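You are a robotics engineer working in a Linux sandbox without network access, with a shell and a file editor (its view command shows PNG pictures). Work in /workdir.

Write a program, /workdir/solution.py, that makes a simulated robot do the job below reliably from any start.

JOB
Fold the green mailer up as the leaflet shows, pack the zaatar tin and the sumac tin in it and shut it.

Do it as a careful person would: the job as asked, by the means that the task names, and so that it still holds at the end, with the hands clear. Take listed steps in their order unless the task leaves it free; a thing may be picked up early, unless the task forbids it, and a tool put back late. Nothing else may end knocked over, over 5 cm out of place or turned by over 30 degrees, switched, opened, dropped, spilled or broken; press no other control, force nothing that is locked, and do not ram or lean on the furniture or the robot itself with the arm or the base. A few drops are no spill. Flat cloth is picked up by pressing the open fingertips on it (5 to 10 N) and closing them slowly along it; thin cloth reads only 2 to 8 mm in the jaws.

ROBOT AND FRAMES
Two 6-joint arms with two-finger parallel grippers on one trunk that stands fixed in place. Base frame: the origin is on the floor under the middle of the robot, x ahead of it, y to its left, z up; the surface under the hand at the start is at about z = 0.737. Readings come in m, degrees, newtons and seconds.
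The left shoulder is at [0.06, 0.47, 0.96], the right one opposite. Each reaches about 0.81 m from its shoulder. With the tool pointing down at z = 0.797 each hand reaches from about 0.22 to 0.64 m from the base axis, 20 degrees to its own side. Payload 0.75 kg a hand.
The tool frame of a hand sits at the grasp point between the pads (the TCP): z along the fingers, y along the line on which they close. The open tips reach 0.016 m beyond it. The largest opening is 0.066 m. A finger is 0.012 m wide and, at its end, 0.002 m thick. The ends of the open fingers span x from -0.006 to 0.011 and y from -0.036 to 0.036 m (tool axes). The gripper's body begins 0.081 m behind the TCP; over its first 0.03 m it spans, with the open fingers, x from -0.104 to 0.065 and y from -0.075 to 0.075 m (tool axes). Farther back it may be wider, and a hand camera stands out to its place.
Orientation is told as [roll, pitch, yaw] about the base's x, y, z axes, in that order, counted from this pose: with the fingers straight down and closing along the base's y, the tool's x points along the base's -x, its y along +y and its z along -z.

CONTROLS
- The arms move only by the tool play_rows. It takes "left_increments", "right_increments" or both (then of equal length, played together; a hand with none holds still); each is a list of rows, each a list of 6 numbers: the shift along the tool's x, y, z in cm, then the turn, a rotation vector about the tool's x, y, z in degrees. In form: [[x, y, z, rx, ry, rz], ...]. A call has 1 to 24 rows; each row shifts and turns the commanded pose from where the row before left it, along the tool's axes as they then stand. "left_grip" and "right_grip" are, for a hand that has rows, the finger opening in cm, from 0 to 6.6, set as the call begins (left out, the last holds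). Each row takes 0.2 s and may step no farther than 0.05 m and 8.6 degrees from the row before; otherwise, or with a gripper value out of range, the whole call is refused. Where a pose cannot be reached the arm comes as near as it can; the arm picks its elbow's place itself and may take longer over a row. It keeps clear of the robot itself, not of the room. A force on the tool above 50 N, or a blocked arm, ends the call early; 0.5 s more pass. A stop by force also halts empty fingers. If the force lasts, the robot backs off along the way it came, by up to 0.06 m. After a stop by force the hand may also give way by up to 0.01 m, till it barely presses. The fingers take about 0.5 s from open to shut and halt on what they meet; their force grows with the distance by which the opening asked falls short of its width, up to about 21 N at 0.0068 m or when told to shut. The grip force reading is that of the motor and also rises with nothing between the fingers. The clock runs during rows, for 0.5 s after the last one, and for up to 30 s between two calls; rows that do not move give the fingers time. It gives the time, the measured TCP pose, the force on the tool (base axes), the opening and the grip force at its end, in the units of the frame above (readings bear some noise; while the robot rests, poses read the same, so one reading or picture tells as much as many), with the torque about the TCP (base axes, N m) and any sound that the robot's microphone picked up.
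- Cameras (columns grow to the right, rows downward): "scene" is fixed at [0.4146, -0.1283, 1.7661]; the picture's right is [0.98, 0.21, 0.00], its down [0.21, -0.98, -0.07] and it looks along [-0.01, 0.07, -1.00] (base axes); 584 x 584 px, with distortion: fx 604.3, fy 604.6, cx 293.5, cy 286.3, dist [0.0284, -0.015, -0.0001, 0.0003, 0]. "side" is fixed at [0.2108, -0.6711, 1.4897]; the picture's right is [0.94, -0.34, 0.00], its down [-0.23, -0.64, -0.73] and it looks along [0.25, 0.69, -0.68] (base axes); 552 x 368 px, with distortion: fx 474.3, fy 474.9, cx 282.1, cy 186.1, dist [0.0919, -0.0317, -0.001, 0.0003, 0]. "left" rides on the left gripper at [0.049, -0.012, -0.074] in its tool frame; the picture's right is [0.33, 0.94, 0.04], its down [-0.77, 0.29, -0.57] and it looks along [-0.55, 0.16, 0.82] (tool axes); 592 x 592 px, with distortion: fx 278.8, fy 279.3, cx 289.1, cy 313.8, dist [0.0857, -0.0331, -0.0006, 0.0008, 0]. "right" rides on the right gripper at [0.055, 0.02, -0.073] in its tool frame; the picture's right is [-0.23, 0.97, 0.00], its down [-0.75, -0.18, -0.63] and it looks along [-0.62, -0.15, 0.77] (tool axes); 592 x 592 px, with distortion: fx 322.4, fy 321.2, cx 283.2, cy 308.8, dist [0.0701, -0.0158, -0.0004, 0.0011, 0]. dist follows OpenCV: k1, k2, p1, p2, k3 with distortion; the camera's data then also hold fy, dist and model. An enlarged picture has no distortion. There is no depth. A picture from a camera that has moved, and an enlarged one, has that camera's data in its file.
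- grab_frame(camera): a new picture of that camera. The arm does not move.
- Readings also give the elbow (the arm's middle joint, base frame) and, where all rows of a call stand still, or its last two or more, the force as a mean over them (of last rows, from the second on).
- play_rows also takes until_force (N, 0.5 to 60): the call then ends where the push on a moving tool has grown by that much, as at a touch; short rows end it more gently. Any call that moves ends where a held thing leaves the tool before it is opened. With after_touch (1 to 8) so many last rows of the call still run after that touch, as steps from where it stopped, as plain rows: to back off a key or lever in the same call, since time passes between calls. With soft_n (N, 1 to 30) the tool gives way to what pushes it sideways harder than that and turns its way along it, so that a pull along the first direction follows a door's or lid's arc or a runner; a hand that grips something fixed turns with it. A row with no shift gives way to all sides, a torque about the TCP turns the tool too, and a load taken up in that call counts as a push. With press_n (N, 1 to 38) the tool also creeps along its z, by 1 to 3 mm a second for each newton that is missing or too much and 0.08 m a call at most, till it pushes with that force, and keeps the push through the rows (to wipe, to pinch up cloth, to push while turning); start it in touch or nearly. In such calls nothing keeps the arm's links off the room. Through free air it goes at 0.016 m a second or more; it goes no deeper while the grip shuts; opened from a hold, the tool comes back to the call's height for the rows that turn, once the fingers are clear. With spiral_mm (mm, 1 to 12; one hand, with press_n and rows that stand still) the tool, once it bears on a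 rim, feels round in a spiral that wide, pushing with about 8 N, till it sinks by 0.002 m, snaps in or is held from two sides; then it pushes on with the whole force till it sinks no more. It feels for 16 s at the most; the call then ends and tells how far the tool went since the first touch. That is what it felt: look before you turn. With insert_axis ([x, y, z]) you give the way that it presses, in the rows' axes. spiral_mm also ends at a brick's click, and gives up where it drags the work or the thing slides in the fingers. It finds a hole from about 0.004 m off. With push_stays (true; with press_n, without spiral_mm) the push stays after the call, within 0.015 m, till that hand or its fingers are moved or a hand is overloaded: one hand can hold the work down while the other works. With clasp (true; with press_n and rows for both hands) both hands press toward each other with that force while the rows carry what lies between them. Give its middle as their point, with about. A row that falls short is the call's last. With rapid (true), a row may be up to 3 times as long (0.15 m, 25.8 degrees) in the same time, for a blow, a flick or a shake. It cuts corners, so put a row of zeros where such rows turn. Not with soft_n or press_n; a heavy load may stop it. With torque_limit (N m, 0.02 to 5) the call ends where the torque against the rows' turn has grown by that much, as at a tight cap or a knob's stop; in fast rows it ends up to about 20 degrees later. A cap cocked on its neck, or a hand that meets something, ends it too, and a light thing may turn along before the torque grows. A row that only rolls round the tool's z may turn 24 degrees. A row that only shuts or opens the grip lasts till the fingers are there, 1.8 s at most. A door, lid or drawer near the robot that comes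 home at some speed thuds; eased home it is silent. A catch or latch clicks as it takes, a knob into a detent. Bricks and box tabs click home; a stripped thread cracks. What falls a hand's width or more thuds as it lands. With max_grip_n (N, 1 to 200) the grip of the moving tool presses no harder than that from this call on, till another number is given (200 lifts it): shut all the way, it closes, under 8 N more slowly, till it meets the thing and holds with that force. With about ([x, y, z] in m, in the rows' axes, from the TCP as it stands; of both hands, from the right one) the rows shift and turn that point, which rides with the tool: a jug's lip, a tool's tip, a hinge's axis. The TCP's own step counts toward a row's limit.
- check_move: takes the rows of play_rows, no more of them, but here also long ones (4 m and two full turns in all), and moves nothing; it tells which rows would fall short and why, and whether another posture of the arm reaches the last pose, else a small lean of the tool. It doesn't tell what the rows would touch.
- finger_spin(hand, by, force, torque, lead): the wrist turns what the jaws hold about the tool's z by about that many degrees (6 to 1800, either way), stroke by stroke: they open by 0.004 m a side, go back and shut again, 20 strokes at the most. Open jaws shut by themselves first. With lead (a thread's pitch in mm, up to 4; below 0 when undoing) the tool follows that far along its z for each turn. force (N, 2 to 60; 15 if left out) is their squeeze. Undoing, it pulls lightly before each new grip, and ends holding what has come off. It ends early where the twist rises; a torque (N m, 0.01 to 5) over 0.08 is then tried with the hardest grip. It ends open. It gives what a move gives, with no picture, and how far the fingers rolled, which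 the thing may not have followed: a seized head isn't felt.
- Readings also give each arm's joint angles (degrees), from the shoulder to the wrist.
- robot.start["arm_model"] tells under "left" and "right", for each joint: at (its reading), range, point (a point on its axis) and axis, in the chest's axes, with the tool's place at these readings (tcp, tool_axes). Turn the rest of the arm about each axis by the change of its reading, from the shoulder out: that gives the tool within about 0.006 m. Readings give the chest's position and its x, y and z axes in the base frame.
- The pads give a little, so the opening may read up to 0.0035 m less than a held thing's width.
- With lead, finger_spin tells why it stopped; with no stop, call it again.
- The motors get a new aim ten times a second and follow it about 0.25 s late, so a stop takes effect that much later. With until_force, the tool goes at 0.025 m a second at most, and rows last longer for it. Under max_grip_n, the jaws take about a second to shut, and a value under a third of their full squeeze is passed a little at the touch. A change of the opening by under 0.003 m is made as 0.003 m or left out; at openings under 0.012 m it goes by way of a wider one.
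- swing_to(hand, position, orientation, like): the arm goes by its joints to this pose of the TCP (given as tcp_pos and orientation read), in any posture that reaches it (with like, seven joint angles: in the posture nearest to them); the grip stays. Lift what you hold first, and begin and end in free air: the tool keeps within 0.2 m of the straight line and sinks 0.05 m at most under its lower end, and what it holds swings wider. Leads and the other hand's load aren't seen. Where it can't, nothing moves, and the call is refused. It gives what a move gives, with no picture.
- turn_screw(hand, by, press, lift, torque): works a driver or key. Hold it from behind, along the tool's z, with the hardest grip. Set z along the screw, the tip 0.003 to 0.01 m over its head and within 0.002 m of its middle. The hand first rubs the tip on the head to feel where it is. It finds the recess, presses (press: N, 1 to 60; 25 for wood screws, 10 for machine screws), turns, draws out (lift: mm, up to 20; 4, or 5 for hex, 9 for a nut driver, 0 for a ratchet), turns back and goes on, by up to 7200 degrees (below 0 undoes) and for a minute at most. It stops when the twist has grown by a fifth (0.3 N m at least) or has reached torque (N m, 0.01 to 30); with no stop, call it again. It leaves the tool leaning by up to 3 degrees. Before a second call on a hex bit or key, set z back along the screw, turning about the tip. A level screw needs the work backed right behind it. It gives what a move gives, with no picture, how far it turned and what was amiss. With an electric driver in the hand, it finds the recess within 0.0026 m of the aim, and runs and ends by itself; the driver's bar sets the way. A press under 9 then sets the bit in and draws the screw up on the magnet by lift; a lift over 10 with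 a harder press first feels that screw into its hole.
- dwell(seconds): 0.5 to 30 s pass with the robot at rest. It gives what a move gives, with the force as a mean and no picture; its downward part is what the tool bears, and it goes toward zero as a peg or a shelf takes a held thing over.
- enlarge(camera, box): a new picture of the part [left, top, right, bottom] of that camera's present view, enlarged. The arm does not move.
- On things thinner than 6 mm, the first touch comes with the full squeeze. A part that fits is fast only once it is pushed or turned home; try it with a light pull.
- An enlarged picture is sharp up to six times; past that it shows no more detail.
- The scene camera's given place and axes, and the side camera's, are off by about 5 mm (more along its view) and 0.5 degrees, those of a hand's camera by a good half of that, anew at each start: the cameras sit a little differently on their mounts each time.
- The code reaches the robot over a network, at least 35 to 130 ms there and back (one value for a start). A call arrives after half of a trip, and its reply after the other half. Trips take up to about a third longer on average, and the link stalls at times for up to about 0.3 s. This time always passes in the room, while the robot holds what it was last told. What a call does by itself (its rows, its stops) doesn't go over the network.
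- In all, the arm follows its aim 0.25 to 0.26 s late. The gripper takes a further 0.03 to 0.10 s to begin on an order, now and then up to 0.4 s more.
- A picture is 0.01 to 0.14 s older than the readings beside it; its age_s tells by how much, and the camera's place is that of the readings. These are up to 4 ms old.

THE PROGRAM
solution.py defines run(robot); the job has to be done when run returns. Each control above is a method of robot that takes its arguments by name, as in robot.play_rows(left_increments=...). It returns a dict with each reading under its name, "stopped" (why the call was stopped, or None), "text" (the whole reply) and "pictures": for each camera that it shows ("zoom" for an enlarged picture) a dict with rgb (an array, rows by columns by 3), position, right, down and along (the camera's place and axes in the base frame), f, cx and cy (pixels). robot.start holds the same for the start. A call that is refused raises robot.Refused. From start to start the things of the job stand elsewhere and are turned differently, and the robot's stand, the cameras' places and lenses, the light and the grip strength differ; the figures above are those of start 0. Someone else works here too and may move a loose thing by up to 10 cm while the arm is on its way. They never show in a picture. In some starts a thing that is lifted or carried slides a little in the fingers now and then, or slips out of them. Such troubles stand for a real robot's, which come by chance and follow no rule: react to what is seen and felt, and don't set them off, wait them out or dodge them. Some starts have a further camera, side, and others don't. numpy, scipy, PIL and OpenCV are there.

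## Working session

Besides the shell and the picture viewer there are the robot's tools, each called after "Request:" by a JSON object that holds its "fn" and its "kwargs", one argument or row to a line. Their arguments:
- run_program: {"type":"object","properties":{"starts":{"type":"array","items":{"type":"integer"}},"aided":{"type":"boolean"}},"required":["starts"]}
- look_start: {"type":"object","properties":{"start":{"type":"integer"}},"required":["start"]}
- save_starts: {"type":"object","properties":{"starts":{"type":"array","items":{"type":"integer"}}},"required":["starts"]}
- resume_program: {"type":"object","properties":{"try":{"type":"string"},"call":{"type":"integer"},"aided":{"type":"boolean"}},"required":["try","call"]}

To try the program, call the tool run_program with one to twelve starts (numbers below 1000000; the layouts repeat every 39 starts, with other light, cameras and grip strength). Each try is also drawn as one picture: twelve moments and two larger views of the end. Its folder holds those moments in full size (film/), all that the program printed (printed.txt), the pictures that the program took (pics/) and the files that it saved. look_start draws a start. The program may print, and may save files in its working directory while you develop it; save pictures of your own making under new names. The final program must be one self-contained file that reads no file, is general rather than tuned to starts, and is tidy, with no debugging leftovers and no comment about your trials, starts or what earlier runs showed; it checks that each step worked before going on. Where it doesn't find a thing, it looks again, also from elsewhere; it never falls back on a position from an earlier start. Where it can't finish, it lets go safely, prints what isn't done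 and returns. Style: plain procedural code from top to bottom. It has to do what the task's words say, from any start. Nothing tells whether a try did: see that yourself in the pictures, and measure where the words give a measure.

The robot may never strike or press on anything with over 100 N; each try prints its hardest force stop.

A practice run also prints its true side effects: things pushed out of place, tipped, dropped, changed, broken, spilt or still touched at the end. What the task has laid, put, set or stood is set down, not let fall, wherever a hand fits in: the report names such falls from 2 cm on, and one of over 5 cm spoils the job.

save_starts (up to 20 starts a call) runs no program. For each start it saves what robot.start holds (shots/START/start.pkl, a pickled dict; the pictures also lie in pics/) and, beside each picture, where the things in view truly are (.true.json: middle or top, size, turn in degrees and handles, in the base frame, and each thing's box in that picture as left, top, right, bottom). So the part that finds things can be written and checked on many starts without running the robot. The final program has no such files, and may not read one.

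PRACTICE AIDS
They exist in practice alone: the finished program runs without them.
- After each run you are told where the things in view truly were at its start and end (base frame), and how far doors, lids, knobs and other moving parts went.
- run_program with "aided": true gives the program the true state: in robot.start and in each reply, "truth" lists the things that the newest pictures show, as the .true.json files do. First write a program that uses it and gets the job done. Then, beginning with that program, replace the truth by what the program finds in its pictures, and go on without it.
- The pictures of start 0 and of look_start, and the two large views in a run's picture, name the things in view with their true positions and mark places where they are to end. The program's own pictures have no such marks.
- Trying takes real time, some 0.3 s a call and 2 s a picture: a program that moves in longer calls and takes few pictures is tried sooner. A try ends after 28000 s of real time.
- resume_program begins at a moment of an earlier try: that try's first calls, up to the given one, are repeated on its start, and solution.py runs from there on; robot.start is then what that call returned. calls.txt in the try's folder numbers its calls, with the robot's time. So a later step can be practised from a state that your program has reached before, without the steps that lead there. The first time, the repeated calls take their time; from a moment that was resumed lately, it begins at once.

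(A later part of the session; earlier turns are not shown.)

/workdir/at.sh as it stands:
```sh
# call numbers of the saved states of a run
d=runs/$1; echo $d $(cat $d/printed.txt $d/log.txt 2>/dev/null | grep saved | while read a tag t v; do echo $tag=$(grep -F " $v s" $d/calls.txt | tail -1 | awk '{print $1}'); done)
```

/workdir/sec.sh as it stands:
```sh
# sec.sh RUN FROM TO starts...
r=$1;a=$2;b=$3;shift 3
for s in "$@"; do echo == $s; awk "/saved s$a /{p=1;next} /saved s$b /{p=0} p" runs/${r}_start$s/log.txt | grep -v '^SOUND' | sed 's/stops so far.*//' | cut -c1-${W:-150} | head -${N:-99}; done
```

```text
truly, at the end (base frame, m): green mailer middle [0.372, -0.065, 0.741], turned -95.0 degrees; zaatar tin middle [0.375, -0.103, 0.757], turned 136.0 degrees; green mailer inside top [0.376, -0.065, 0.742], turned -95.0 degrees; sumac tin middle [0.378, -0.032, 0.757], turned 70.0 degrees; green mailer right wall top middle [0.364, -0.155, 0.796], turned to 89.3 degrees (shut 90.0, open 0.0); green mailer right outer wall middle [0.363, -0.158, 0.769], turned to 89.5 degrees (shut 90.0, open 0.0); green mailer right front ear middle [0.33, -0.152, 0.767], turned to 89.5 degrees (shut 90.0, open 0.0); green mailer right lid wing middle [0.364, -0.147, 0.773], turned to 88.8 degrees (shut 90.0, open 0.0); green mailer right inner wall middle [0.364, -0.151, 0.769], turned to 90.0 degrees (shut 90.0, open 0.0); green mailer right back ear middle [0.396, -0.158, 0.766], turned to 89.5 degrees (shut 90.0, open 0.0); narrow beech board middle [0.359, 0.139, 0.745], turned -86.0 degrees; green mailer lid middle [0.372, -0.065, 0.794], turned to 91.1 degrees (shut 90.0, open 0.0); green mailer front wall middle [0.313, -0.06, 0.768], turned to 89.3 degrees (shut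 90.0, open 0.0); green mailer tuck flap middle [0.316, -0.06, 0.767], turned to 88.4 degrees (shut 90.0, open 0.0); green mailer back wall middle [0.43, -0.07, 0.768], turned to 91.2 degrees (shut 90.0, open 0.0); kitchen roll middle [0.676, -0.531, 0.854], turned -172.0 degrees
truly, parts that move: green mailer left lid wing turns from 90 (shut) to 0 (open) degrees: 0 at the start, -0.2 to 102 on the way, 88.9 at the end; green mailer left back ear turns from 90 (shut) to 0 (open) degrees: 0 at the start, -0.8 to 162.4 on the way, 89.5 at the end; green mailer left inner wall turns from 90 (shut) to 0 (open) degrees: 0 at the start, 0 to 109 on the way, 96.8 at the end; green mailer left wall top turns from 90 (shut) to 0 (open) degrees: 0 at the start, -0.3 to 90.6 on the way, 82.4 at the end; green mailer right outer wall turns from 90 (shut) to 0 (open) degrees: -0 at the start, -0 to 91.2 on the way, 89.5 at the end; green mailer right back ear turns from 90 (shut) to 0 (open) degrees: 0 at the start, -1.1 to 160.4 on the way, 89.5 at the end; green mailer right wall top turns from 90 (shut) to 0 (open) degrees: 0 at the start, -0.2 to 92.8 on the way, 89.3 at the end; green mailer left outer wall turns from 90 (shut) to 0 (open) degrees: -0 at the start, -0.8 to 90.5 on the way, 89.5 at the end

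start 91: the program ran to its end; ended at 1189 s after 1055 calls; force stops 0; side effects: none; picture: runs/107_start91/film.png
truly, at the start (base frame, m): green mailer middle [0.345, -0.273, 0.742], turned -85.0 degrees; zaatar tin middle [0.43, 0.032, 0.765], turned -124.0 degrees; green mailer inside top [0.349, -0.273, 0.743], turned -85.0 degrees; sumac tin middle [0.327, 0.077, 0.765], turned -110.0 degrees; green mailer right outer wall middle [0.355, -0.394, 0.742], turned to -0.0 degrees (shut 90.0, open 0.0); green mailer right wall top middle [0.357, -0.425, 0.742], turned to 0.0 degrees (shut 90.0, open 0.0); green mailer right inner wall middle [0.36, -0.455, 0.742], turned to 0.0 degrees (shut 90.0, open 0.0); green mailer right front ear middle [0.27, -0.396, 0.742], turned to -0.0 degrees (shut 90.0, open 0.0); green mailer left inner wall middle [0.331, -0.092, 0.742], turned to 0.0 degrees (shut 90.0, open 0.0); green mailer right back ear middle [0.44, -0.382, 0.742], turned to 0.0 degrees (shut 90.0, open 0.0); narrow beech board middle [0.383, 0.055, 0.745], turned -85.0 degrees; green mailer left wall top middle [0.333, -0.122, 0.742], turned to 0.0 degrees (shut 90.0, open 0.0); green mailer front wall middle [0.259, -0.28, 0.742], turned to 0.0 degrees (shut 90.0, open 0.0); green mailer left outer wall middle [0.336, -0.153, 0.742], turned to -0.0 degrees (shut 90.0, open 0.0); green mailer back wall middle [0.432, -0.267, 0.742], turned to -0.0 degrees (shut 90.0, open 0.0); green mailer left front ear middle [0.251, -0.165, 0.742], turned to -0.0 degrees (shut 90.0, open 0.0)
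truly, at the end (base frame, m): green mailer middle [0.372, -0.14, 0.742], turned -91.0 degrees; zaatar tin middle [0.381, -0.167, 0.757], turned 175.0 degrees; green mailer inside top [0.376, -0.14, 0.743], turned -91.0 degrees; sumac tin middle [0.382, -0.096, 0.757], turned -172.0 degrees; green mailer right wall top middle [0.371, -0.231, 0.797], turned to 81.1 degrees (shut 90.0, open 0.0); green mailer right outer wall middle [0.371, -0.234, 0.769], turned to 89.6 degrees (shut 90.0, open 0.0); green mailer right front ear middle [0.337, -0.23, 0.768], turned to 89.5 degrees (shut 90.0, open 0.0); green mailer right lid wing middle [0.371, -0.223, 0.774], turned to 88.9 degrees (shut 90.0, open 0.0); green mailer right inner wall middle [0.371, -0.227, 0.771], turned to 98.0 degrees (shut 90.0, open 0.0); green mailer right back ear middle [0.403, -0.231, 0.767], turned to 89.5 degrees (shut 90.0, open 0.0); green mailer lid middle [0.373, -0.14, 0.794], turned to 91.1 degrees (shut 90.0, open 0.0); green mailer front wall middle [0.313, -0.139, 0.769], turned to 89.3 degrees (shut 90.0, open 0.0); green mailer tuck flap middle [0.316, -0.139, 0.768], turned to 88.5 degrees (shut 90.0, open 0.0); green mailer back wall middle [0.431, -0.141, 0.769], turned to 91.2 degrees (shut 90.0, open 0.0); green mailer left wall top middle [0.374, -0.05, 0.797], turned to 93.5 degrees (shut 90.0, open 0.0); green mailer left lid wing middle [0.374, -0.058, 0.774], turned to 88.8 degrees (shut 90.0, open 0.0)
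truly, parts that move: green mailer right outer wall turns from 90 (shut) to 0 (open) degrees: -0 at the start, -0 to 92.1 on the way, 89.6 at the end; green mailer right wall top turns from 90 (shut) to 0 (open) degrees: 0 at the start, -0.2 to 90.6 on the way, 81.1 at the end; green mailer right inner wall turns from 90 (shut) to 0 (open) degrees: 0 at the start, 0 to 110.1 on the way, 98 at the end; green mailer right front ear turns from 90 (shut) to 0 (open) degrees: -0 at the start, -0 to 172 on the way, 89.5 at the end; green mailer left inner wall turns from 90 (shut) to 0 (open) degrees: 0 at the start, 0 to 109.2 on the way, 85.8 at the end; green mailer right back ear turns from 90 (shut) to 0 (open) degrees: 0 at the start, -1.4 to 169.1 on the way, 89.5 at the end; green mailer left wall top turns from 90 (shut) to 0 (open) degrees: 0 at the start, -0.3 to 94.8 on the way, 93.5 at the end; green mailer front wall turns from 90 (shut) to 0 (open) degrees: 0 at the start, 0 to 90.9 on the way, 89.3 at the end

start 92: the program ran to its end; ended at 1247 s after 1064 calls; force stops 0; side effects: none; picture: runs/107_start92/film.png
truly, at the start (base frame, m): green mailer middle [0.316, -0.231, 0.745], turned -84.0 degrees; zaatar tin middle [0.403, 0.087, 0.768], turned -52.0 degrees; green mailer inside top [0.32, -0.231, 0.746], turned -84.0 degrees; sumac tin middle [0.327, 0.116, 0.768], turned -46.0 degrees; narrow beech board middle [0.376, 0.086, 0.749], turned -95.0 degrees; green mailer left inner wall middle [0.296, -0.05, 0.745], turned to 0.0 degrees (shut 90.0, open 0.0); green mailer left wall top middle [0.3, -0.08, 0.745], turned to 0.0 degrees (shut 90.0, open 0.0); green mailer left back ear middle [0.388, -0.107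, 0.745], turned to 0.0 degrees (shut 90.0, open 0.0); green mailer left outer wall middle [0.303, -0.111, 0.745], turned to -0.0 degrees (shut 90.0, open 0.0); green mailer left lid wing middle [0.477, -0.111, 0.745], turned to 0.0 degrees (shut 90.0, open 0.0); green mailer left front ear middle [0.219, -0.125, 0.745], turned to -0.0 degrees (shut 90.0, open 0.0); green mailer back wall middle [0.402, -0.222, 0.745], turned to -0.0 degrees (shut 90.0, open 0.0); green mailer right outer wall middle [0.329, -0.352, 0.745], turned to -0.0 degrees (shut 90.0, open 0.0); green mailer right back ear middle [0.413, -0.337, 0.745], turned to 0.0 degrees (shut 90.0, open 0.0); green mailer right wall top middle [0.332, -0.382, 0.745], turned to 0.0 degrees (shut 90.0, open 0.0); green mailer front wall middle [0.23, -0.241, 0.745], turned to 0.0 degrees (shut 90.0, open 0.0)
truly, at the end (base frame, m): green mailer middle [0.371, -0.117, 0.745], turned -92.0 degrees; zaatar tin middle [0.379, -0.152, 0.761], turned -165.0 degrees; green mailer inside top [0.375, -0.117, 0.746], turned -92.0 degrees; sumac tin middle [0.382, -0.08, 0.761], turned -119.0 degrees; green mailer right wall top middle [0.369, -0.207, 0.8], turned to 84.4 degrees (shut 90.0, open 0.0); green mailer right outer wall middle [0.368, -0.211, 0.773], turned to 89.5 degrees (shut 90.0, open 0.0); green mailer right front ear middle [0.335, -0.206, 0.772], turned to 89.5 degrees (shut 90.0, open 0.0); green mailer right lid wing middle [0.368, -0.199, 0.777], turned to 88.9 degrees (shut 90.0, open 0.0); green mailer right inner wall middle [0.369, -0.203, 0.774], turned to 94.8 degrees (shut 90.0, open 0.0); green mailer right back ear middle [0.401, -0.208, 0.771], turned to 89.5 degrees (shut 90.0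, open 0.0); green mailer lid middle [0.372, -0.117, 0.798], turned to 91.0 degrees (shut 90.0, open 0.0); green mailer front wall middle [0.312, -0.115, 0.772], turned to 89.2 degrees (shut 90.0, open 0.0); green mailer tuck flap middle [0.315, -0.115, 0.771], turned to 88.6 degrees (shut 90.0, open 0.0); green mailer back wall middle [0.43, -0.119, 0.773], turned to 91.3 degrees (shut 90.0, open 0.0); narrow beech board middle [0.375, 0.097, 0.749], turned -95.0 degrees; green mailer left wall top middle [0.374, -0.027, 0.8], turned to 89.2 degrees (shut 90.0, open 0.0)
truly, parts that move: green mailer left inner wall turns from 90 (shut) to 0 (open) degrees: 0 at the start, 0 to 110.3 on the way, 90 at the end; green mailer left wall top turns from 90 (shut) to 0 (open) degrees: 0 at the start, -0.2 to 89.8 on the way, 89.2 at the end; green mailer left back ear turns from 90 (shut) to 0 (open) degrees: 0 at the start, -0.7 to 159.8 on the way, 89.5 at the end; green mailer left outer wall turns from 90 (shut) to 0 (open) degrees: -0 at the start, -1 to 90.5 on the way, 89.5 at the end; green mailer left lid wing turns from 90 (shut) to 0 (open) degrees: 0 at the start, -0.4 to 101.7 on the way, 88.8 at the end; green mailer left front ear turns from 90 (shut) to 0 (open) degrees: -0 at the start, -0 to 172 on the way, 89.5 at the end; green mailer back wall turns from 90 (shut) to 0 (open) degrees: -0 at the start, -0 to 92.3 on the way, 91.3 at the end; green mailer right outer wall turns from 90 (shut) to 0 (open) degrees: -0 at the start, -0 to 92.2 on the way, 89.5 at the end

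start 99: the program ran to its end; ended at 1176 s after 946 calls; force stops 0; side effects: none; picture: runs/107_start99/film.png
truly, at the start (base frame, m): green mailer middle [0.335, -0.129, 0.744], turned -82.0 degrees; zaatar tin middle [0.322, 0.227, 0.765], turned -87.0 degrees; green mailer inside top [0.339, -0.129, 0.745], turned -82.0 degrees; sumac tin middle [0.443, 0.224, 0.765], turned 115.0 degrees; narrow beech board middle [0.383, 0.209, 0.747], turned -86.0 degrees; green mailer left inner wall middle [0.31, 0.051, 0.744], turned to 0.0 degrees (shut 90.0, open 0.0); green mailer left wall top middle [0.314, 0.021, 0.744], turned to 0.0 degrees (shut 90.0, open 0.0); green mailer left back ear middle [0.403, -0.002, 0.744], turned to 0.0 degrees (shut 90.0, open 0.0); green mailer left outer wall middle [0.318, -0.009, 0.744], turned to -0.0 degrees (shut 90.0, open 0.0); green mailer left lid wing middle [0.492, -0.004, 0.744], turned to 0.0 degrees (shut 90.0, open 0.0); green mailer front wall middle [0.25, -0.141, 0.744], turned to 0.0 degrees (shut 90.0, open 0.0); green mailer back wall middle [0.421, -0.117, 0.744], turned to -0.0 degrees (shut 90.0, open 0.0); green mailer right outer wall middle [0.352, -0.249, 0.744], turned to -0.0 degrees (shut 90.0, open 0.0); green mailer right front ear middle [0.267, -0.256, 0.744], turned to -0.0 degrees (shut 90.0, open 0.0); green mailer left front ear middle [0.235, -0.026, 0.744], turned to -0.0 degrees (shut 90.0, open 0.0); green mailer right back ear middle [0.436, -0.232, 0.744], turned to 0.0 degrees (shut 90.0, open 0.0)
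truly, at the end (base frame, m): green mailer middle [0.375, 0.0, 0.744], turned -94.0 degrees; zaatar tin middle [0.379, -0.037, 0.758], turned -153.0 degrees; green mailer inside top [0.379, 0.0, 0.745], turned -94.0 degrees; sumac tin middle [0.382, 0.037, 0.758], turned 49.0 degrees; narrow beech board middle [0.39, 0.209, 0.747], turned -86.0 degrees; green mailer right wall top middle [0.369, -0.09, 0.799], turned to 89.2 degrees (shut 90.0, open 0.0); green mailer left wall top middle [0.381, 0.09, 0.799], turned to 88.6 degrees (shut 90.0, open 0.0); green mailer right outer wall middle [0.369, -0.093, 0.772], turned to 89.5 degrees (shut 90.0, open 0.0); green mailer left front ear middle [0.348, 0.092, 0.77], turned to 89.5 degrees (shut 90.0, open 0.0); green mailer right front ear middle [0.336, -0.087, 0.77], turned to 89.5 degrees (shut 90.0, open 0.0); green mailer left outer wall middle [0.382, 0.094, 0.772], turned to 89.5 degrees (shut 90.0, open 0.0); green mailer right inner wall middle [0.369, -0.086, 0.772], turned to 90.0 degrees (shut 90.0, open 0.0); green mailer right lid wing middle [0.369, -0.082, 0.776], turned to 88.8 degrees (shut 90.0, open 0.0); green mailer right back ear middle [0.401, -0.092, 0.77], turned to 89.5 degrees (shut 90.0, open 0.0); green mailer left inner wall middle [0.381, 0.086, 0.772], turned to 90.7 degrees (shut 90.0, open 0.0); green mailer left lid wing middle [0.381, 0.082, 0.776], turned to 88.8 degrees (shut 90.0, open 0.0)
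truly, parts that move: green mailer left inner wall turns from 90 (shut) to 0 (open) degrees: 0 at the start, 0 to 108.9 on the way, 90.7 at the end; green mailer left wall top turns from 90 (shut) to 0 (open) degrees: 0 at the start, -0.2 to 93.1 on the way, 88.6 at the end; green mailer left back ear turns from 90 (shut) to 0 (open) degrees: 0 at the start, -1.7 to 162.6 on the way, 89.5 at the end; green mailer left outer wall turns from 90 (shut) to 0 (open) degrees: -0 at the start, -0.7 to 90.5 on the way, 89.5 at the end; green mailer left lid wing turns from 90 (shut) to 0 (open) degrees: 0 at the start, -0.8 to 101.4 on the way, 88.8 at the end; green mailer front wall turns from 90 (shut) to 0 (open) degrees: 0 at the start, 0 to 90.4 on the way, 89.3 at the end; green mailer back wall turns from 90 (shut) to 0 (open) degrees: -0 at the start, -0 to 92.3 on the way, 91.1 at the end; green mailer right outer wall turns from 90 (shut) to 0 (open) degrees: -0 at the start, -0 to 94.4 on the way, 89.5 at the end

start 101: the program ran to its end; ended at 1255 s after 1116 calls; force stops 0; side effects: none; picture: runs/107_start101/film.png
truly, at the start (base frame, m): green mailer middle [0.267, -0.259, 0.739], turned -118.0 degrees; zaatar tin middle [0.306, 0.048, 0.762], turned -79.0 degrees; green mailer inside top [0.27, -0.261, 0.741], turned -118.0 degrees; sumac tin middle [0.377, 0.065, 0.762], turned 155.0 degrees; narrow beech board middle [0.351, 0.053, 0.743], turned 120.0 degrees; green mailer left inner wall middle [0.352, -0.098, 0.739], turned to 0.0 degrees (shut 90.0, open 0.0); green mailer left wall top middle [0.338, -0.125, 0.739], turned to 0.0 degrees (shut 90.0, open 0.0); green mailer left outer wall middle [0.323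, -0.152, 0.739], turned to -0.0 degrees (shut 90.0, open 0.0); green mailer left front ear middle [0.246, -0.117, 0.739], turned to -0.0 degrees (shut 90.0, open 0.0); green mailer right lid wing middle [0.372, -0.43, 0.739], turned to 0.0 degrees (shut 90.0, open 0.0); green mailer left back ear middle [0.396, -0.197, 0.739], turned to 0.0 degrees (shut 90.0, open 0.0); green mailer lid middle [0.418, -0.34, 0.739], turned to -0.0 degrees (shut 90.0, open 0.0); green mailer tuck flap middle [0.49, -0.378, 0.739], turned to -0.0 degrees (shut 90.0, open 0.0); green mailer right back ear middle [0.288, -0.402, 0.739], turned to 0.0 degrees (shut 90.0, open 0.0); green mailer back wall middle [0.343, -0.3, 0.739], turned to -0.0 degrees (shut 90.0, open 0.0); green mailer left lid wing middle [0.467, -0.25, 0.739], turned to 0.0 degrees (shut 90.0, open 0.0)
truly, at the end (base frame, m): green mailer middle [0.355, -0.19, 0.739], turned -95.0 degrees; zaatar tin middle [0.366, -0.243, 0.755], turned -144.0 degrees; green mailer inside top [0.359, -0.191, 0.741], turned -95.0 degrees; sumac tin middle [0.366, -0.146, 0.755], turned 90.0 degrees; green mailer right wall top middle [0.347, -0.28, 0.794], turned to 88.3 degrees (shut 90.0, open 0.0); green mailer right outer wall middle [0.347, -0.283, 0.767], turned to 89.5 degrees (shut 90.0, open 0.0); green mailer right lid wing middle [0.348, -0.272, 0.772], turned to 88.8 degrees (shut 90.0, open 0.0); green mailer right inner wall middle [0.348, -0.276, 0.767], turned to 90.9 degrees (shut 90.0, open 0.0); green mailer right back ear middle [0.38, -0.283, 0.765], turned to 89.5 degrees (shut 90.0, open 0.0); green mailer lid middle [0.356, -0.19, 0.792], turned to 91.2 degrees (shut 90.0, open 0.0); green mailer front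 wall middle [0.296, -0.185, 0.766], turned to 89.3 degrees (shut 90.0, open 0.0); green mailer tuck flap middle [0.299, -0.185, 0.766], turned to 88.3 degrees (shut 90.0, open 0.0); green mailer back wall middle [0.413, -0.195, 0.767], turned to 91.0 degrees (shut 90.0, open 0.0); green mailer left wall top middle [0.363, -0.1, 0.794], turned to 93.6 degrees (shut 90.0, open 0.0); green mailer left lid wing middle [0.362, -0.108, 0.772], turned to 88.8 degrees (shut 90.0, open 0.0); green mailer left inner wall middle [0.362, -0.104, 0.767], turned to 85.7 degrees (shut 90.0, open 0.0)
truly, parts that move: green mailer left inner wall turns from 90 (shut) to 0 (open) degrees: 0 at the start, 0 to 110 on the way, 85.7 at the end; green mailer left wall top turns from 90 (shut) to 0 (open) degrees: 0 at the start, -0.4 to 94.8 on the way, 93.6 at the end; green mailer left outer wall turns from 90 (shut) to 0 (open) degrees: -0 at the start, -0.5 to 90.5 on the way, 89.5 at the end; green mailer left front ear turns from 90 (shut) to 0 (open) degrees: -0 at the start, -0 to 172 on the way, 89.5 at the end; green mailer right lid wing turns from 90 (shut) to 0 (open) degrees: 0 at the start, -0.7 to 98.7 on the way, 88.8 at the end; green mailer left back ear turns from 90 (shut) to 0 (open) degrees: 0 at the start, -1.1 to 165.2 on the way, 89.5 at the end; green mailer lid turns from 90 (shut) to 0 (open) degrees: -0 at the start, -1.9 to 91.2 on the way, 91.2 at the end; green mailer tuck flap turns from 90 (shut) to 0 (open) degrees: -0 at the start, -3.4 to 122.3 on the way, 88.3 at the end

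start 103: the program ran to its end; ended at 1190 s after 1033 calls; force stops 0; side effects: none; picture: runs/107_start103/film.png
truly, at the start (base frame, m): green mailer middle [0.333, -0.141, 0.736], turned -60.0 degrees; zaatar tin middle [0.256, 0.134, 0.76], turned 130.0 degrees; green mailer inside top [0.337, -0.139, 0.738], turned -60.0 degrees; sumac tin middle [0.358, 0.126, 0.76], turned 15.0 degrees; narrow beech board middle [0.303, 0.146, 0.74], turned -86.0 degrees; green mailer left back ear middle [0.348, 0.002, 0.736], turned to 0.0 degrees (shut 90.0, open 0.0); green mailer left lid wing middle [0.431, 0.034, 0.736], turned to 0.0 degrees (shut 90.0, open 0.0); green mailer right outer wall middle [0.394, -0.246, 0.736], turned to -0.0 degrees (shut 90.0, open 0.0); green mailer left inner wall middle [0.241, 0.016, 0.736], turned to 0.0 degrees (shut 90.0, open 0.0); green mailer right wall top middle [0.41, -0.272, 0.736], turned to 0.0 degrees (shut 90.0, open 0.0); green mailer left wall top middle [0.256, -0.01, 0.736], turned to 0.0 degrees (shut 90.0, open 0.0); green mailer right inner wall middle [0.425, -0.299, 0.736], turned to 0.0 degrees (shut 90.0, open 0.0); green mailer left outer wall middle [0.272, -0.037, 0.736], turned to -0.0 degrees (shut 90.0, open 0.0); green mailer right back ear middle [0.465, -0.198, 0.736], turned to 0.0 degrees (shut 90.0, open 0.0); green mailer right front ear middle [0.318, -0.285, 0.736], turned to -0.0 degrees (shut 90.0, open 0.0); green mailer back wall middle [0.408, -0.098, 0.736], turned to -0.0 degrees (shut 90.0, open 0.0)
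truly, at the end (base frame, m): green mailer middle [0.383, -0.058, 0.736], turned -94.0 degrees; zaatar tin middle [0.388, -0.096, 0.753], turned 67.0 degrees; green mailer inside top [0.387, -0.058, 0.738], turned -94.0 degrees; sumac tin middle [0.397, -0.018, 0.753], turned -48.0 degrees; green mailer right wall top middle [0.377, -0.148, 0.792], turned to 87.0 degrees (shut 90.0, open 0.0); green mailer right outer wall middle [0.377, -0.151, 0.764], turned to 89.5 degrees (shut 90.0, open 0.0); green mailer right front ear middle [0.344, -0.145, 0.763], turned to 89.5 degrees (shut 90.0, open 0.0); green mailer right inner wall middle [0.377, -0.144, 0.765], turned to 92.3 degrees (shut 90.0, open 0.0); green mailer right lid wing middle [0.377, -0.14, 0.769], turned to 88.8 degrees (shut 90.0, open 0.0); green mailer right back ear middle [0.409, -0.15, 0.762], turned to 89.5 degrees (shut 90.0, open 0.0); narrow beech board middle [0.306, 0.14, 0.74], turned -86.0 degrees; tumbler middle [0.622, 0.342, 0.781], turned -103.0 degrees; green mailer lid middle [0.383, -0.058, 0.789], turned to 91.1 degrees (shut 90.0, open 0.0); green mailer front wall middle [0.324, -0.054, 0.764], turned to 89.2 degrees (shut 90.0, open 0.0); green mailer tuck flap middle [0.327, -0.054, 0.763], turned to 88.5 degrees (shut 90.0, open 0.0); green mailer back wall middle [0.441, -0.062, 0.764], turned to 91.2 degrees (shut 90.0, open 0.0)
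truly, parts that move: green mailer left back ear turns from 90 (shut) to 0 (open) degrees: 0 at the start, -1.4 to 161.5 on the way, 89.5 at the end; green mailer left lid wing turns from 90 (shut) to 0 (open) degrees: 0 at the start, 0 to 101.9 on the way, 88.8 at the end; green mailer right outer wall turns from 90 (shut) to 0 (open) degrees: -0 at the start, -0 to 91.9 on the way, 89.5 at the end; green mailer left inner wall turns from 90 (shut) to 0 (open) degrees: 0 at the start, 0 to 110.6 on the way, 90.7 at the end; green mailer right wall top turns from 90 (shut) to 0 (open) degrees: 0 at the start, 0 to 92.1 on the way, 87 at the end; green mailer left wall top turns from 90 (shut) to 0 (open) degrees: 0 at the start, -0.4 to 88.6 on the way, 88.6 at the end; green mailer right inner wall turns from 90 (shut) to 0 (open) degrees: 0 at the start, 0 to 110.6 on the way, 92.3 at the end; green mailer left outer wall turns from 90 (shut) to 0 (open) degrees: -0 at the start, -1.5 to 90.5 on the way, 89.5 at the end

start 108: the program ran to its end; ended at 1010 s after 904 calls; force stops 0; side effects: tin board was pushed out of place; parcel front is still touched; parcel left side is still touched; parcel left roll is still touched; parcel left inner is still touched; picture: runs/107_start108/film.png
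truly, at the start (base frame, m): green mailer middle [0.329, -0.273, 0.736], turned -103.0 degrees; zaatar tin middle [0.321, 0.085, 0.76], turned -26.0 degrees; green mailer inside top [0.333, -0.274, 0.738], turned -103.0 degrees; sumac tin middle [0.425, 0.053, 0.76], turned 80.0 degrees; green mailer right outer wall middle [0.302, -0.391, 0.736], turned to -0.0 degrees (shut 90.0, open 0.0); green mailer right wall top middle [0.295, -0.421, 0.736], turned to 0.0 degrees (shut 90.0, open 0.0); green mailer right back ear middle [0.387, -0.405, 0.736], turned to 0.0 degrees (shut 90.0, open 0.0); green mailer right front ear middle [0.22, -0.367, 0.736], turned to -0.0 degrees (shut 90.0, open 0.0); green mailer back wall middle [0.414, -0.293, 0.736], turned to -0.0 degrees (shut 90.0, open 0.0); green mailer left inner wall middle [0.37, -0.096, 0.736], turned to 0.0 degrees (shut 90.0, open 0.0); green mailer front wall middle [0.245, -0.254, 0.736], turned to 0.0 degrees (shut 90.0, open 0.0); green mailer left front ear middle [0.272, -0.141, 0.736], turned to -0.0 degrees (shut 90.0, open 0.0); green mailer right inner wall middle [0.289, -0.451, 0.736], turned to 0.0 degrees (shut 90.0, open 0.0); narrow beech board middle [0.369, 0.089, 0.74], turned -105.0 degrees; green mailer left wall top middle [0.363, -0.125, 0.736], turned to 0.0 degrees (shut 90.0, open 0.0); green mailer left outer wall middle [0.356, -0.155, 0.736], turned to -0.0 degrees (shut 90.0, open 0.0)
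truly, at the end (base frame, m): green mailer middle [0.372, -0.038, 0.736], turned -90.0 degrees; zaatar tin middle [0.328, 0.309, 0.76], turned -39.0 degrees; green mailer inside top [0.376, -0.038, 0.738], turned -90.0 degrees; sumac tin middle [0.422, 0.255, 0.76], turned 67.0 degrees; green mailer left inner wall middle [0.372, 0.022, 0.791], turned to 45.9 degrees (shut 90.0, open 0.0); green mailer left wall top middle [0.372, 0.052, 0.793], turned to 52.8 degrees (shut 90.0, open 0.0); green mailer right front ear middle [0.34, -0.129, 0.763], turned to 89.5 degrees (shut 90.0, open 0.0); green mailer left front ear middle [0.338, 0.051, 0.763], turned to 91.7 degrees (shut 90.0, open 0.0); green mailer left outer wall middle [0.372, 0.055, 0.764], turned to 90.5 degrees (shut 90.0, open 0.0); green mailer front wall middle [0.313, -0.039, 0.764], turned to 89.1 degrees (shut 90.0, open 0.0); green mailer right inner wall middle [0.373, -0.125, 0.764], turned to 89.7 degrees (shut 90.0, open 0.0); green mailer right wall top middle [0.373, -0.128, 0.791], turned to 89.5 degrees (shut 90.0, open 0.0); green mailer right outer wall middle [0.373, -0.132, 0.764], turned to 89.5 degrees (shut 90.0, open 0.0); green mailer left lid wing middle [0.435, 0.064, 0.85], turned to 0.0 degrees (shut 90.0, open 0.0); green mailer right back ear middle [0.407, -0.128, 0.763], turned to 89.5 degrees (shut 90.0, open 0.0); green mailer back wall middle [0.433, -0.038, 0.764], turned to 87.8 degrees (shut 90.0, open 0.0)
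truly, parts that move: green mailer right outer wall turns from 90 (shut) to 0 (open) degrees: -0 at the start, -0 to 90.5 on the way, 89.5 at the end; green mailer right wall top turns from 90 (shut) to 0 (open) degrees: 0 at the start, -0.1 to 91.7 on the way, 89.5 at the end; green mailer right back ear turns from 90 (shut) to 0 (open) degrees: 0 at the start, -1.3 to 165.4 on the way, 89.5 at the end; green mailer right front ear turns from 90 (shut) to 0 (open) degrees: -0 at the start, -0 to 172 on the way, 89.5 at the end; green mailer back wall turns from 90 (shut) to 0 (open) degrees: -0 at the start, -0 to 92.3 on the way, 87.8 at the end; green mailer left inner wall turns from 90 (shut) to 0 (open) degrees: 0 at the start, 0 to 89.4 on the way, 45.9 at the end; green mailer front wall turns from 90 (shut) to 0 (open) degrees: 0 at the start, 0 to 90.4 on the way, 89.1 at the end; green mailer left front ear turns from 90 (shut) to 0 (open) degrees: -0 at the start, -0 to 170.5 on the way, 91.7 at the end
FAIL t 892.4 the inner wall does not go down lock_side_wall:1702 roll_in:1305
FAIL t 951.2 the inner wall does not go down lock_side_wall:1702 roll_in:1305
FAIL t 1009.5 the inner wall does not go down lock_side_wall:1702 roll_in:1305
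```

```bash
cd /workdir && W=150 sh sec.sh 107 9 11 108; sh at.sh 107_start108
```

```text
== 108
L29 101
('in', 4, 5, 2, 2, -4) box[-3,5,-2,0,0] lid=0 fearL=89 bearL=87
top Le[-2,-6,2]F[-2,10,5]  topL=14 innerL=49
L30 topL=4/0 innerL=12/21 71
bent Le[0,-1,0]F[-3,6,3] box[-5,7,-2,1,0] outerL=87 innerL=79 bearL=89
L31 outerL=43? topL=10/1 innerL=28/39 fearL=85/89 153
saved s10 t 848.3
L32 topL=11/1 innerL=29/39 fearL=85/89 55
laid Le[1,-1,3]F[-4,4,5] box[-5,8,-2,1,0] outerL=90 topL=8 innerL=56 fearL=90
(12, np.float64(63.2)) Le[-12,-5,-3]F[-4,5,12]  topL=12 innerL=89
(24, np.float64(59.8)) Le[-12,-3,-5]F[0,1,22]  outerL=88 topL=52 innerL=72
(32, np.float64(56.3)) Le[-13,1,-6]F[0,1,29]  outerL=83 topL=89 innerL=23 fearL=89
(39, np.float64(56.3)) Le[-13,1,-5]F[6,-7,39]  topL=90 innerL=20
L33 outerL=50? topL=46 innerL=44 fearL=84/89 ERR[ 0.2  2.9 -0.2]t0 84
level Le[-1,-3,10]F[-6,11,15] box[-3,8,-2,1,0] outerL=90 topL=48 innerL=46 fearL=90 bearL=90
(40, 42) Le[0,-2,11]F[-8,12,20]  topL=52 innerL=47
FAIL t 892.4 the inner wall does not go down lock_side_wall:1702 roll_in:1305
L34 outerL=50 topL=47 innerL=45 fearL=72/89 bearL=84? ERR[ 0.7  2.6 -0.4]t0 [-1, -7, -1] 79
L35 fearL=72/89 bearL=84/87 wingL=-3/0 [1, 5, -1] 94
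L36 fearL=72/89 ERR[-1.6  2.8 -0.6]t0 [0, -5, 1] 49
level Le[0,-3,10]F[-8,13,13] box[-5,8,-2,0,0] topL=48 innerL=46
(40, 41) Le[0,-2,11]F[-8,12,18]  topL=52 fearL=92 bearL=92
FAIL t 951.2 the inner wall does not go down lock_side_wall:1702 roll_in:1305
L37 outerL=51 topL=47 innerL=43 fearL=73/89 bearL=84/87 [-2, -3, 0] 81
L38 fearL=73/89 bearL=84/87 [1, 5, -1] 96
L39 fearL=73/89 ERR[-1.5  2.7  0. ]t0 [-1, -3, 1] 44
level Le[0,-4,10]F[-8,14,14] box[-5,8,-2,1,0] topL=48 fearL=90 bearL=90
(40, 41) Le[0,-2,11]F[-6,10,17] box[-5,8,-2,0,0] topL=53 fearL=92 bearL=92
FAIL t 1009.5 the inner wall does not go down lock_side_wall:1702 roll_in:1305
runs/107_start108 s1=204 s2=269 s3=346 s4=401 s5=484 s6=515 s7=579 s8=625 s9=730 s10=788
```

```bash
cd /workdir && cat src/e_fold.py
```

```text
# ---------------------------------------------------------------- folding

def as_left(side, angles=None):
    """The creases' angles, with those of this side standing for the left ones."""
    angles = S["angles"] if angles is None else angles
    return {name if isinstance(name, str) else (name[0], name[1] * side): angle for name, angle in angles.items()}


VIEWS = [tool((-25, 140, 150), 5, -60, -60), tool((-50, 175, 135), 30, 130, -35)]
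LID_VIEWS = [tool((-70, 150, 125), 62, 90, 0), tool((-70, 120, 185), 30, 90, -60)]


def look(side, expected=None, views=VIEWS[:1]):
    """This hand looks where the mailer lies and how its creases stand. Gives them as as_left does.

    expected holds the creases that were just worked on, with the angles at which they should have come to rest.
    """
    expected, before = as_left(side, expected or {}), S["box"]
    S["angles"].update(expected)
    for places in (views, VIEWS[::-1], VIEWS):
        pictures = []
        for place in places:
            work(side, place, 40, 66, rest=2)
            pin(side)
            pictures.append(hand_picture(side))
        keep(pictures,list(expected));bef=S['box'],dict(S['angles'])  # DEV
        box, angles, misfit = fit_mailer(pictures, list(expected))
        settled, S["box"] = close_to(box, 25, 10) and misfit < 3500, box
        S["angles"],angles0=angles,S["angles"];looked(bef,expected,misfit);S["angles"]=angles0  # DEV
        if settled:
            worked = ["lid"] + [name for name, angle in S["angles"].items() if angle]
            S["angles"] = {name: max(angle, 0) if name in worked or angle > 12 else 0 for name, angle in angles.items()}
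            S["tins"].update({name: apply(box, top) for name, top in S["packed"].items()})
            check(S["force"][-side][2] > -10 or close_to(before, 25, 10), "the mailer has been moved")
            return as_left(side)
    raise Failed("the mailer does not look as it should")


def slope(side, name):
    """The angle at which the edge by which a panel is lifted stands over its crease. The back wall is lifted by the lid."""
    return as_left(side)[name] + 0.65 * S["angles"]["lid"] * (name == "back")


def against(hinge, angle, inward, onward, turn=0):
    """A force on a panel's edge: toward its hinge and on along its arc."""
    return hinge[:3, :3] @ (rot("y", -angle) @ (-inward, -inward * np.tan(np.radians(turn)), onward))


def about(hinge, angle):
    return hinge @ pose(axes=rot("y", -angle)) @ np.linalg.inv(hinge)


def prise_up(side, name, push, onward, edge, bow, slant, gap, flip, turn, rises):
    """Lifts a panel that lies flat: a pad pushes on its edge and takes it up by friction.

    edge is the place on the edge, from the panel's crease; bow holds the angles that the creases are bent to.
    """
    angles = {**as_left(side), **dict.fromkeys(bow, 0)}
    hinge, (reach, along) = crease(name, angles), edge

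    def at(part, out):
        point = apply(panel(name, {**angles, **{n: a * part for n, a in bow.items()}}), (reach + out, along, height))
        return pad(pose(point, hinge[:3, :3]), 0, (0, 0, 0), np.interp(part, (0, 1), rises), slant, gap, flip, turn)

    def bear(inward, down):
        work(side, at(0, 0), 3, force=against(hinge, 0, inward, -down, turn))
        return (mirrored(here(side), side) - at(0, 0))[:3, 3] @ hinge[:3, 0]

    def follow(parts, inward, onward):
        work(side, [at(part, 0) for part in parts], 10, rest=0,
             force=[against(hinge, part * sum(bow.values()), inward, onward * min(1, 3 * part), turn) for part in parts])

    height = 6 * abs(sin(slant)) - CARD / 2
    before = at(0, 9)
    work(side, shifted(before, z=80), 35, gap, rest=0)
    for weight in (4, 7, 10):  # a tip that bears too lightly on the table rides over the edge
        work(side, shifted(before, z=9), 35)
        table = touch_down({side: mirrored(before, side)}, weight)[side][2, 3]
        height += np.clip(table, before[2, 3] - 3, before[2, 3] + 3) - at(0, 9)[2, 3]
        for inward, eased in ((5, 2), (7, 3), (9, 3), (11, 4)):
            short = bear(inward, weight - eased)
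            if short < 3.5:
                break
        if short > -5:
            break
    bear(2, weight + 3)  # seats the tip on the table, so that it takes the whole thickness of the edge
    reach += np.clip(bear(6, weight + 1), -4, 3)
    show(('in', weight, inward, round(short), round(reach-edge[0]), round(height)))  # DEV
    follow(np.linspace(0, 1, 15)[1:], push, onward)
    show('top', [side])  # DEV
    follow(np.linspace(1, 0.45, 5)[1:], 2, 0)
    work(side, [at(0.45, 12), shifted(at(0.45, 12), z=70)], 15, rest=0)


def push_over(side, name, edge, slant, gap, flip, turn, rises, goal, depth, newtons):
    """Sets a pad behind the raised edge of a panel and folds it to goal. Gives the way back."""
    hinge, (reach, along), start = crease(name, as_left(side)), edge, slope(side, name)
    depth = min(depth, reach * sin(start) - 3)

    def at(angle):
        share = np.clip((angle - rises[1] + 15) / 30, 0, 1)
        behind = pad(hinge, angle, (reach - depth * share, along, -CARD / 2), np.clip(angle, *rises), slant, gap, flip, turn)
        return back_off(behind, -depth * (1 - share))

    clear = pose(hinge[:3, 0] * 9)
    work(side, [shifted(clear @ at(start), z=80), shifted(clear @ back_off(at(start), depth), z=10)], 35, gap, rest=0)
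    work(side, [clear @ back_off(at(start), depth), clear @ at(start)], 8)
    work(side, at(start), 4, force=-hinge[:3, 0] * min(newtons, 4), rest=0)
    folding = np.linspace(start, goal, 16)
    work(side, [at(a) for a in folding], 15,
         force=[against(hinge, a, np.interp(np.clip(a, *rises) - a, (15, 55), (0, 5)), newtons, turn) for a in folding])
    show('over', [side])  # DEV
    rest = max(0.55 * goal - 10, start + 5)
    return [at(a) for a in np.linspace(goal, rest, 8)] + [clear @ back_off(at(rest), 60)]


def pinching(name, angle, place, slant, flip, angles):
    """The pose in which a hand holds a panel by its faces."""
    return pad(crease(name, angles), angle, (*place, 0), angle, slant, 0, flip)


def pinch(side, T):
    work(side, T, 8)
    work(side, T, grip=0, rest=4)
    check(0.8 < opening(side) < 7, "the fingers missed the card")


def lift_by_ear(side, slant, flip):
    ear = ("front ear", 1)
    push_over(side, ear, (55, 22), slant, 28, flip, 0, (62, 62), 60, 18, 2)
    held = pinching(ear, 62, (20, 28), slant, flip, as_left(side))
    pinch(side, held)
    hinge = crease("front", {})
    rising = range(3, 46, 3)
    work(side, [about(hinge, a) @ held for a in rising], force=[against(hinge, a, 0, 3) for a in rising])
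    work(side, [about(hinge, a) @ held for a in (42, 36, 30, 26)])
    work(side, about(hinge, 26) @ held, grip=28, rest=2)
    work(side, back_off(about(hinge, 26) @ held, 70), 12, rest=0)


def sweep_ear(side, wall, goal, posture):
    """The shut fingers take an ear of a standing wall round to goal and let it spring back."""
    name, angles = (wall + " ear", 1), as_left(side)
    start, rest = angles.get(name, 0) - 20, 0.55 * goal - 20

    def at(angle):
        gives = np.interp(angle, (start + 15, start + 35, 85, 150), (0, 12, 10, 0)) * (angles[wall] < 80)
        along = 22 if wall == "front" else -14
        x, y, z = apply(crease(name, {wall: angles[wall] + gives}), rot("y", -angle) @ (43, along, -5))
        behind = np.interp(angle, (-5, 15), (24, 0)) * (wall == "back")
        return level((x, y, max(z, 7), -behind)) @ tool((0, 0, 0), *posture)

    def clear(angle):
        return shifted(at(angle), 18 * (angle <= 0 and wall == "back"), 20 * (angle > 0))

    work(side, [back_off(clear(start), 100), back_off(clear(start), 35)], 35, 0, rest=0)
    work(side, [clear(start)] + [at(a) for a in np.linspace(start, goal, 16)], 12)
    show('swept', [side])  # DEV
    start = max(start, rest - 15)
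    work(side, [at(a) for a in np.linspace(goal, rest, 8)] + [clear(rest), back_off(clear(rest), 100)], 20, rest=0)


def hold_front(side, height=25, slant=21):
    """This hand takes the front wall by its faces, stands it upright and presses the mailer down. The other lets go."""
    angles = np.linspace(S["angles"]["front"], 90, 7)
    path = [pad(crease("front", {}), angle, (height, -51, 0), max(angle, 80), -slant, 0) for angle in angles]
    gap = np.interp(angles[0], (45, 85), (62, 24))
    work(side, [shifted(path[0], y=40, z=110), shifted(path[0], -42 * cos(max(angles[0], 80)), 0, 42)], 35, gap, rest=0)
    pinch(side, path[0])
    work(side, path, force=np.linspace((0, 0, -4), (0, 0, -20), 7))
    S["angles"]["front"] = 90
    if opening(-side) < 7:
        let_go(-side)


def let_go(side):
    move({side: here(side)}, rest=0)
    move({side: aimed(side)}, grip={side: 24}, rest=2)
    move({side: [shifted(aimed(side), z=40), shifted(aimed(side), y=50 * side, z=110)]}, 15, rest=0)


def on_inner_wall(angles, reach, rise, gap, flip=-1):
    """The hand with its outer pad on the outside of the left inner wall."""
    point = apply(panel(("inner", 1), dict(zip(SIDE_WALL, angles))), (reach, 14, -CARD / 2))
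    return pad(pose(point, rot("z", 90)), 0, (0, 0, 0), rise, np.interp(angles[0], (0, 60), (5, 13)), gap, flip)


def raise_side(side):
    """Pushes a lifted side wall upright and bends its inner half inward."""
    start = np.array([as_left(side)[name] for name in SIDE_WALL])
    depth = min(14, on_inner_wall(start, 53, 90, 0)[2, 3] - 4)
    flip = -1 if S["locked"] else 1  # the hand's wide side must keep off an upright lid

    def at(angles):
        share = np.clip((sum(angles) - 60) / 30, 0, 1)
        return back_off(on_inner_wall(angles, 53 - depth * share, 73, 40, flip), -depth * (1 - share))

    before = shifted(at(start), y=8)
    work(side, [shifted(before, z=60), shifted(back_off(before, depth), z=10)], 35, 40, rest=0)
    work(side, [back_off(before, depth), before], 8)
    work(side, at(start), 4, force=(0, -4, 0))
    upright, bent, rest = np.maximum((85, 15, 20), start), (91, 44, 44), (45, 22, 22)
    work(side, [at(a) for a in np.r_[np.linspace(start, upright, 12), np.linspace(upright, bent, 8)]], 8,
         force=np.r_[np.linspace((0, -4, 2), (0, -2, 0), 12), np.linspace((0, -2, 0), (0, -1, -4), 8)])
    zshow('bent', side)  # DEV
    work(side, [at(a) for a in np.linspace(bent, rest, 8)] + [shifted(at(rest), y=10, z=50)], 20, rest=0)


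def roll_in(side):
    """One finger takes the inner wall down while the other backs the outer wall; then they squeeze the tabs home.

    Tells whether the two walls have come together.
    """
    def over(y, z):
        return pad(pose((-14, y, z), rot("z", 90)), 0, (0, 0, 0), 78, 13, -48, -1)

    def astride(gap, height):
        return pad(pose((-14, 96.5, height), rot("z", 90)), 0, (0, 0, 0), 90, 13, gap, -1)

    def rocking(height, angle):
        return [astride(13, height) @ pose(axes=rot("y", a)) for a in (0, angle, -angle, 0)]

    bend = sum(as_left(side)[name] for name in SIDE_WALL[1:])
    out, low = np.interp(bend, (55, 88), (9, 0)), np.interp(bend, (55, 88, 100, 112), (69, 60, 60, 56))
    work(side, [over(120 + out, 135), over(110 + 2 * out, 100)], 35, 44, rest=0)
    work(side, [over(106 + 2 * out, 74 + out), over(98 + out, low + 1), over(78, low - 2), over(54, 53)], 7,
         force=np.linspace((0, 0, -1), (0, -3, -2), 4), rest=0)
    zshow('level', side)  # DEV
    for gap, height in ((40, 42), (40, 26), (32, 14), (24, 10), (16, 11)):
        work(side, astride(gap, height), 4, gap, force=(0, 0, -5), rest=0)
        zshow((gap, round(opening(side))), side)  # DEV
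        check(here(side)[2, 3] < height + 10, "the inner wall does not go down")
    for gap, newtons in ((7, 27), (4, 32), (6, 35)):
        work(side, astride(13, 14), 3, gap, force=(0, 0, -3), rest=3)
        zshow(('shut', opening(side)), side)  # DEV
        for _ in range(3):
            if opening(side) > 11:
                work(side, astride(16, 9), 4, opening(side) + 4, force=(0, 0, -5), rest=2)
                work(side, rocking(13, 5), 3, gap, force=(0, 0, -3))
                zshow(('again', opening(side)), side)  # DEV
        for share, angle in ((0.6, 0), (1, 0), (1, 6)):
            if S["clicks"] < 2 and opening(side) < 13:
                work(side, rocking(here(side)[2, 3] - 1, angle), 3, force=(0, 0, -newtons * share), rest=0)
                zshow((round(newtons*share), angle, opening(side),round(here(side)[2,3])), side)  # DEV
        together = opening(side) < 11
        work(side, astride(13, 8), force=(0, 0, -3), rest=0)
        if S["clicks"] > 1 or gap == 6:
            break
        work(side, astride(13, 8), grip=opening(side) + 4, force=(0, 0, -3), rest=2)
        work(side, astride(13, 16), 4, rest=0)
    work(side, astride(13, 8), grip=24, rest=2)
    work(side, astride(13, 75), 15, rest=0)
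    zshow('up', side)  # DEV
    work(side, astride(18, 72), 10, 0, rest=2)
    work(side, [astride(18, 59)] * 2, 5, force=[(0, 0, -4), (0, 0, -22)], rest=2)
    zshow('pressed', side)  # DEV
    lift_off([side], 60)
    return together or S["clicks"] > 1


def on_ears(wall, ear, gap=26):
    """The hand with a finger across each left ear, where the back wall and its ear stand at these angles."""
    name = ("back ear", 1)
    contact = pose(apply(panel(name, {"back": wall, name: ear}), (39, -46.3, 0)), rot("y", max(wall, 86) - 92))
    return contact @ tool((0, 0, 0), 66, 90, -90) @ pose((-11.5, -6 - gap / 2, 19))


def hold_ears(side):
    """Lays a finger across each ear of this side and presses them down, which raises both walls.

    The back wall is left leaning a little, or the side wall would not pass the wing.
    """
    now, upright = (S["angles"]["back"], S["angles"]["back ear", side]), (86, 100)
    start = on_ears(*now)
    work(side, [shifted(start, -10, 70, 60), shifted(start, -4, 40, 16), shifted(start, 0, 0, 10)], 30, 26, rest=0)
    work(side, start, 3, force=(0, 0, -5), rest=0)
    show('on', [side])  # DEV
    work(side, [on_ears(*both) for both in np.linspace(now, upright, 10)], force=(-2, -2, -10))
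    show('drawn', [side])  # DEV
    work(side, on_ears(*upright), force=(0, -5, -22))
    show('pressed', [side])  # DEV


def draw_upright(side):
    """The fingers on the ears close a little and so draw the back wall upright, whose ear would else stand too high."""
    lean = min(89 - S["angles"]["back"], 10)
    if lean > 2:
        gap = 26 - max(0.85 * lean, 3.1)
        work(side, on_ears(86 + lean, 100, gap), 3, gap, force=(0, -5, -22), rest=2)
        S["angles"]["back"] += lean
        show(('upright', round(lean), opening(side)), [side])  # DEV


def level_fingers(point):
    """The fingers reach in from the side with their lower edge level and its end at point."""
    return tool(point, 70, 90, -90) @ pose((-6, 0, 0))


def iron_top(side):
    """The shut fingers lay the side wall's top over the ears and press its crease in."""
    def at(y, z):
        return level_fingers((-10, y, z))

    work(side, [at(175, 140), at(170, 64)], 35, 0, rest=0)
    work(side, [at(120, 68), at(95, 72), at(76, 68)], 10, force=(0, -3, 0), rest=0)
    zshow('laid', side)  # DEV
    if not S["locked"]:
        draw_upright(-side)
    for y, z, newtons in ((73, 61, 12), (70, 59, 24), (68, 57, 32), (68, 56, 39)):
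        if newtons < 35 or here(side)[2, 3] > 54.5:
            work(side, at(y, z), 3, force=(0, -6, -newtons))
            zshow((newtons, round(here(side)[2, 3], 1)), side)  # DEV
    work(side, [at(72, 70), at(110, 100), at(150, 130)], 20, rest=0)
```

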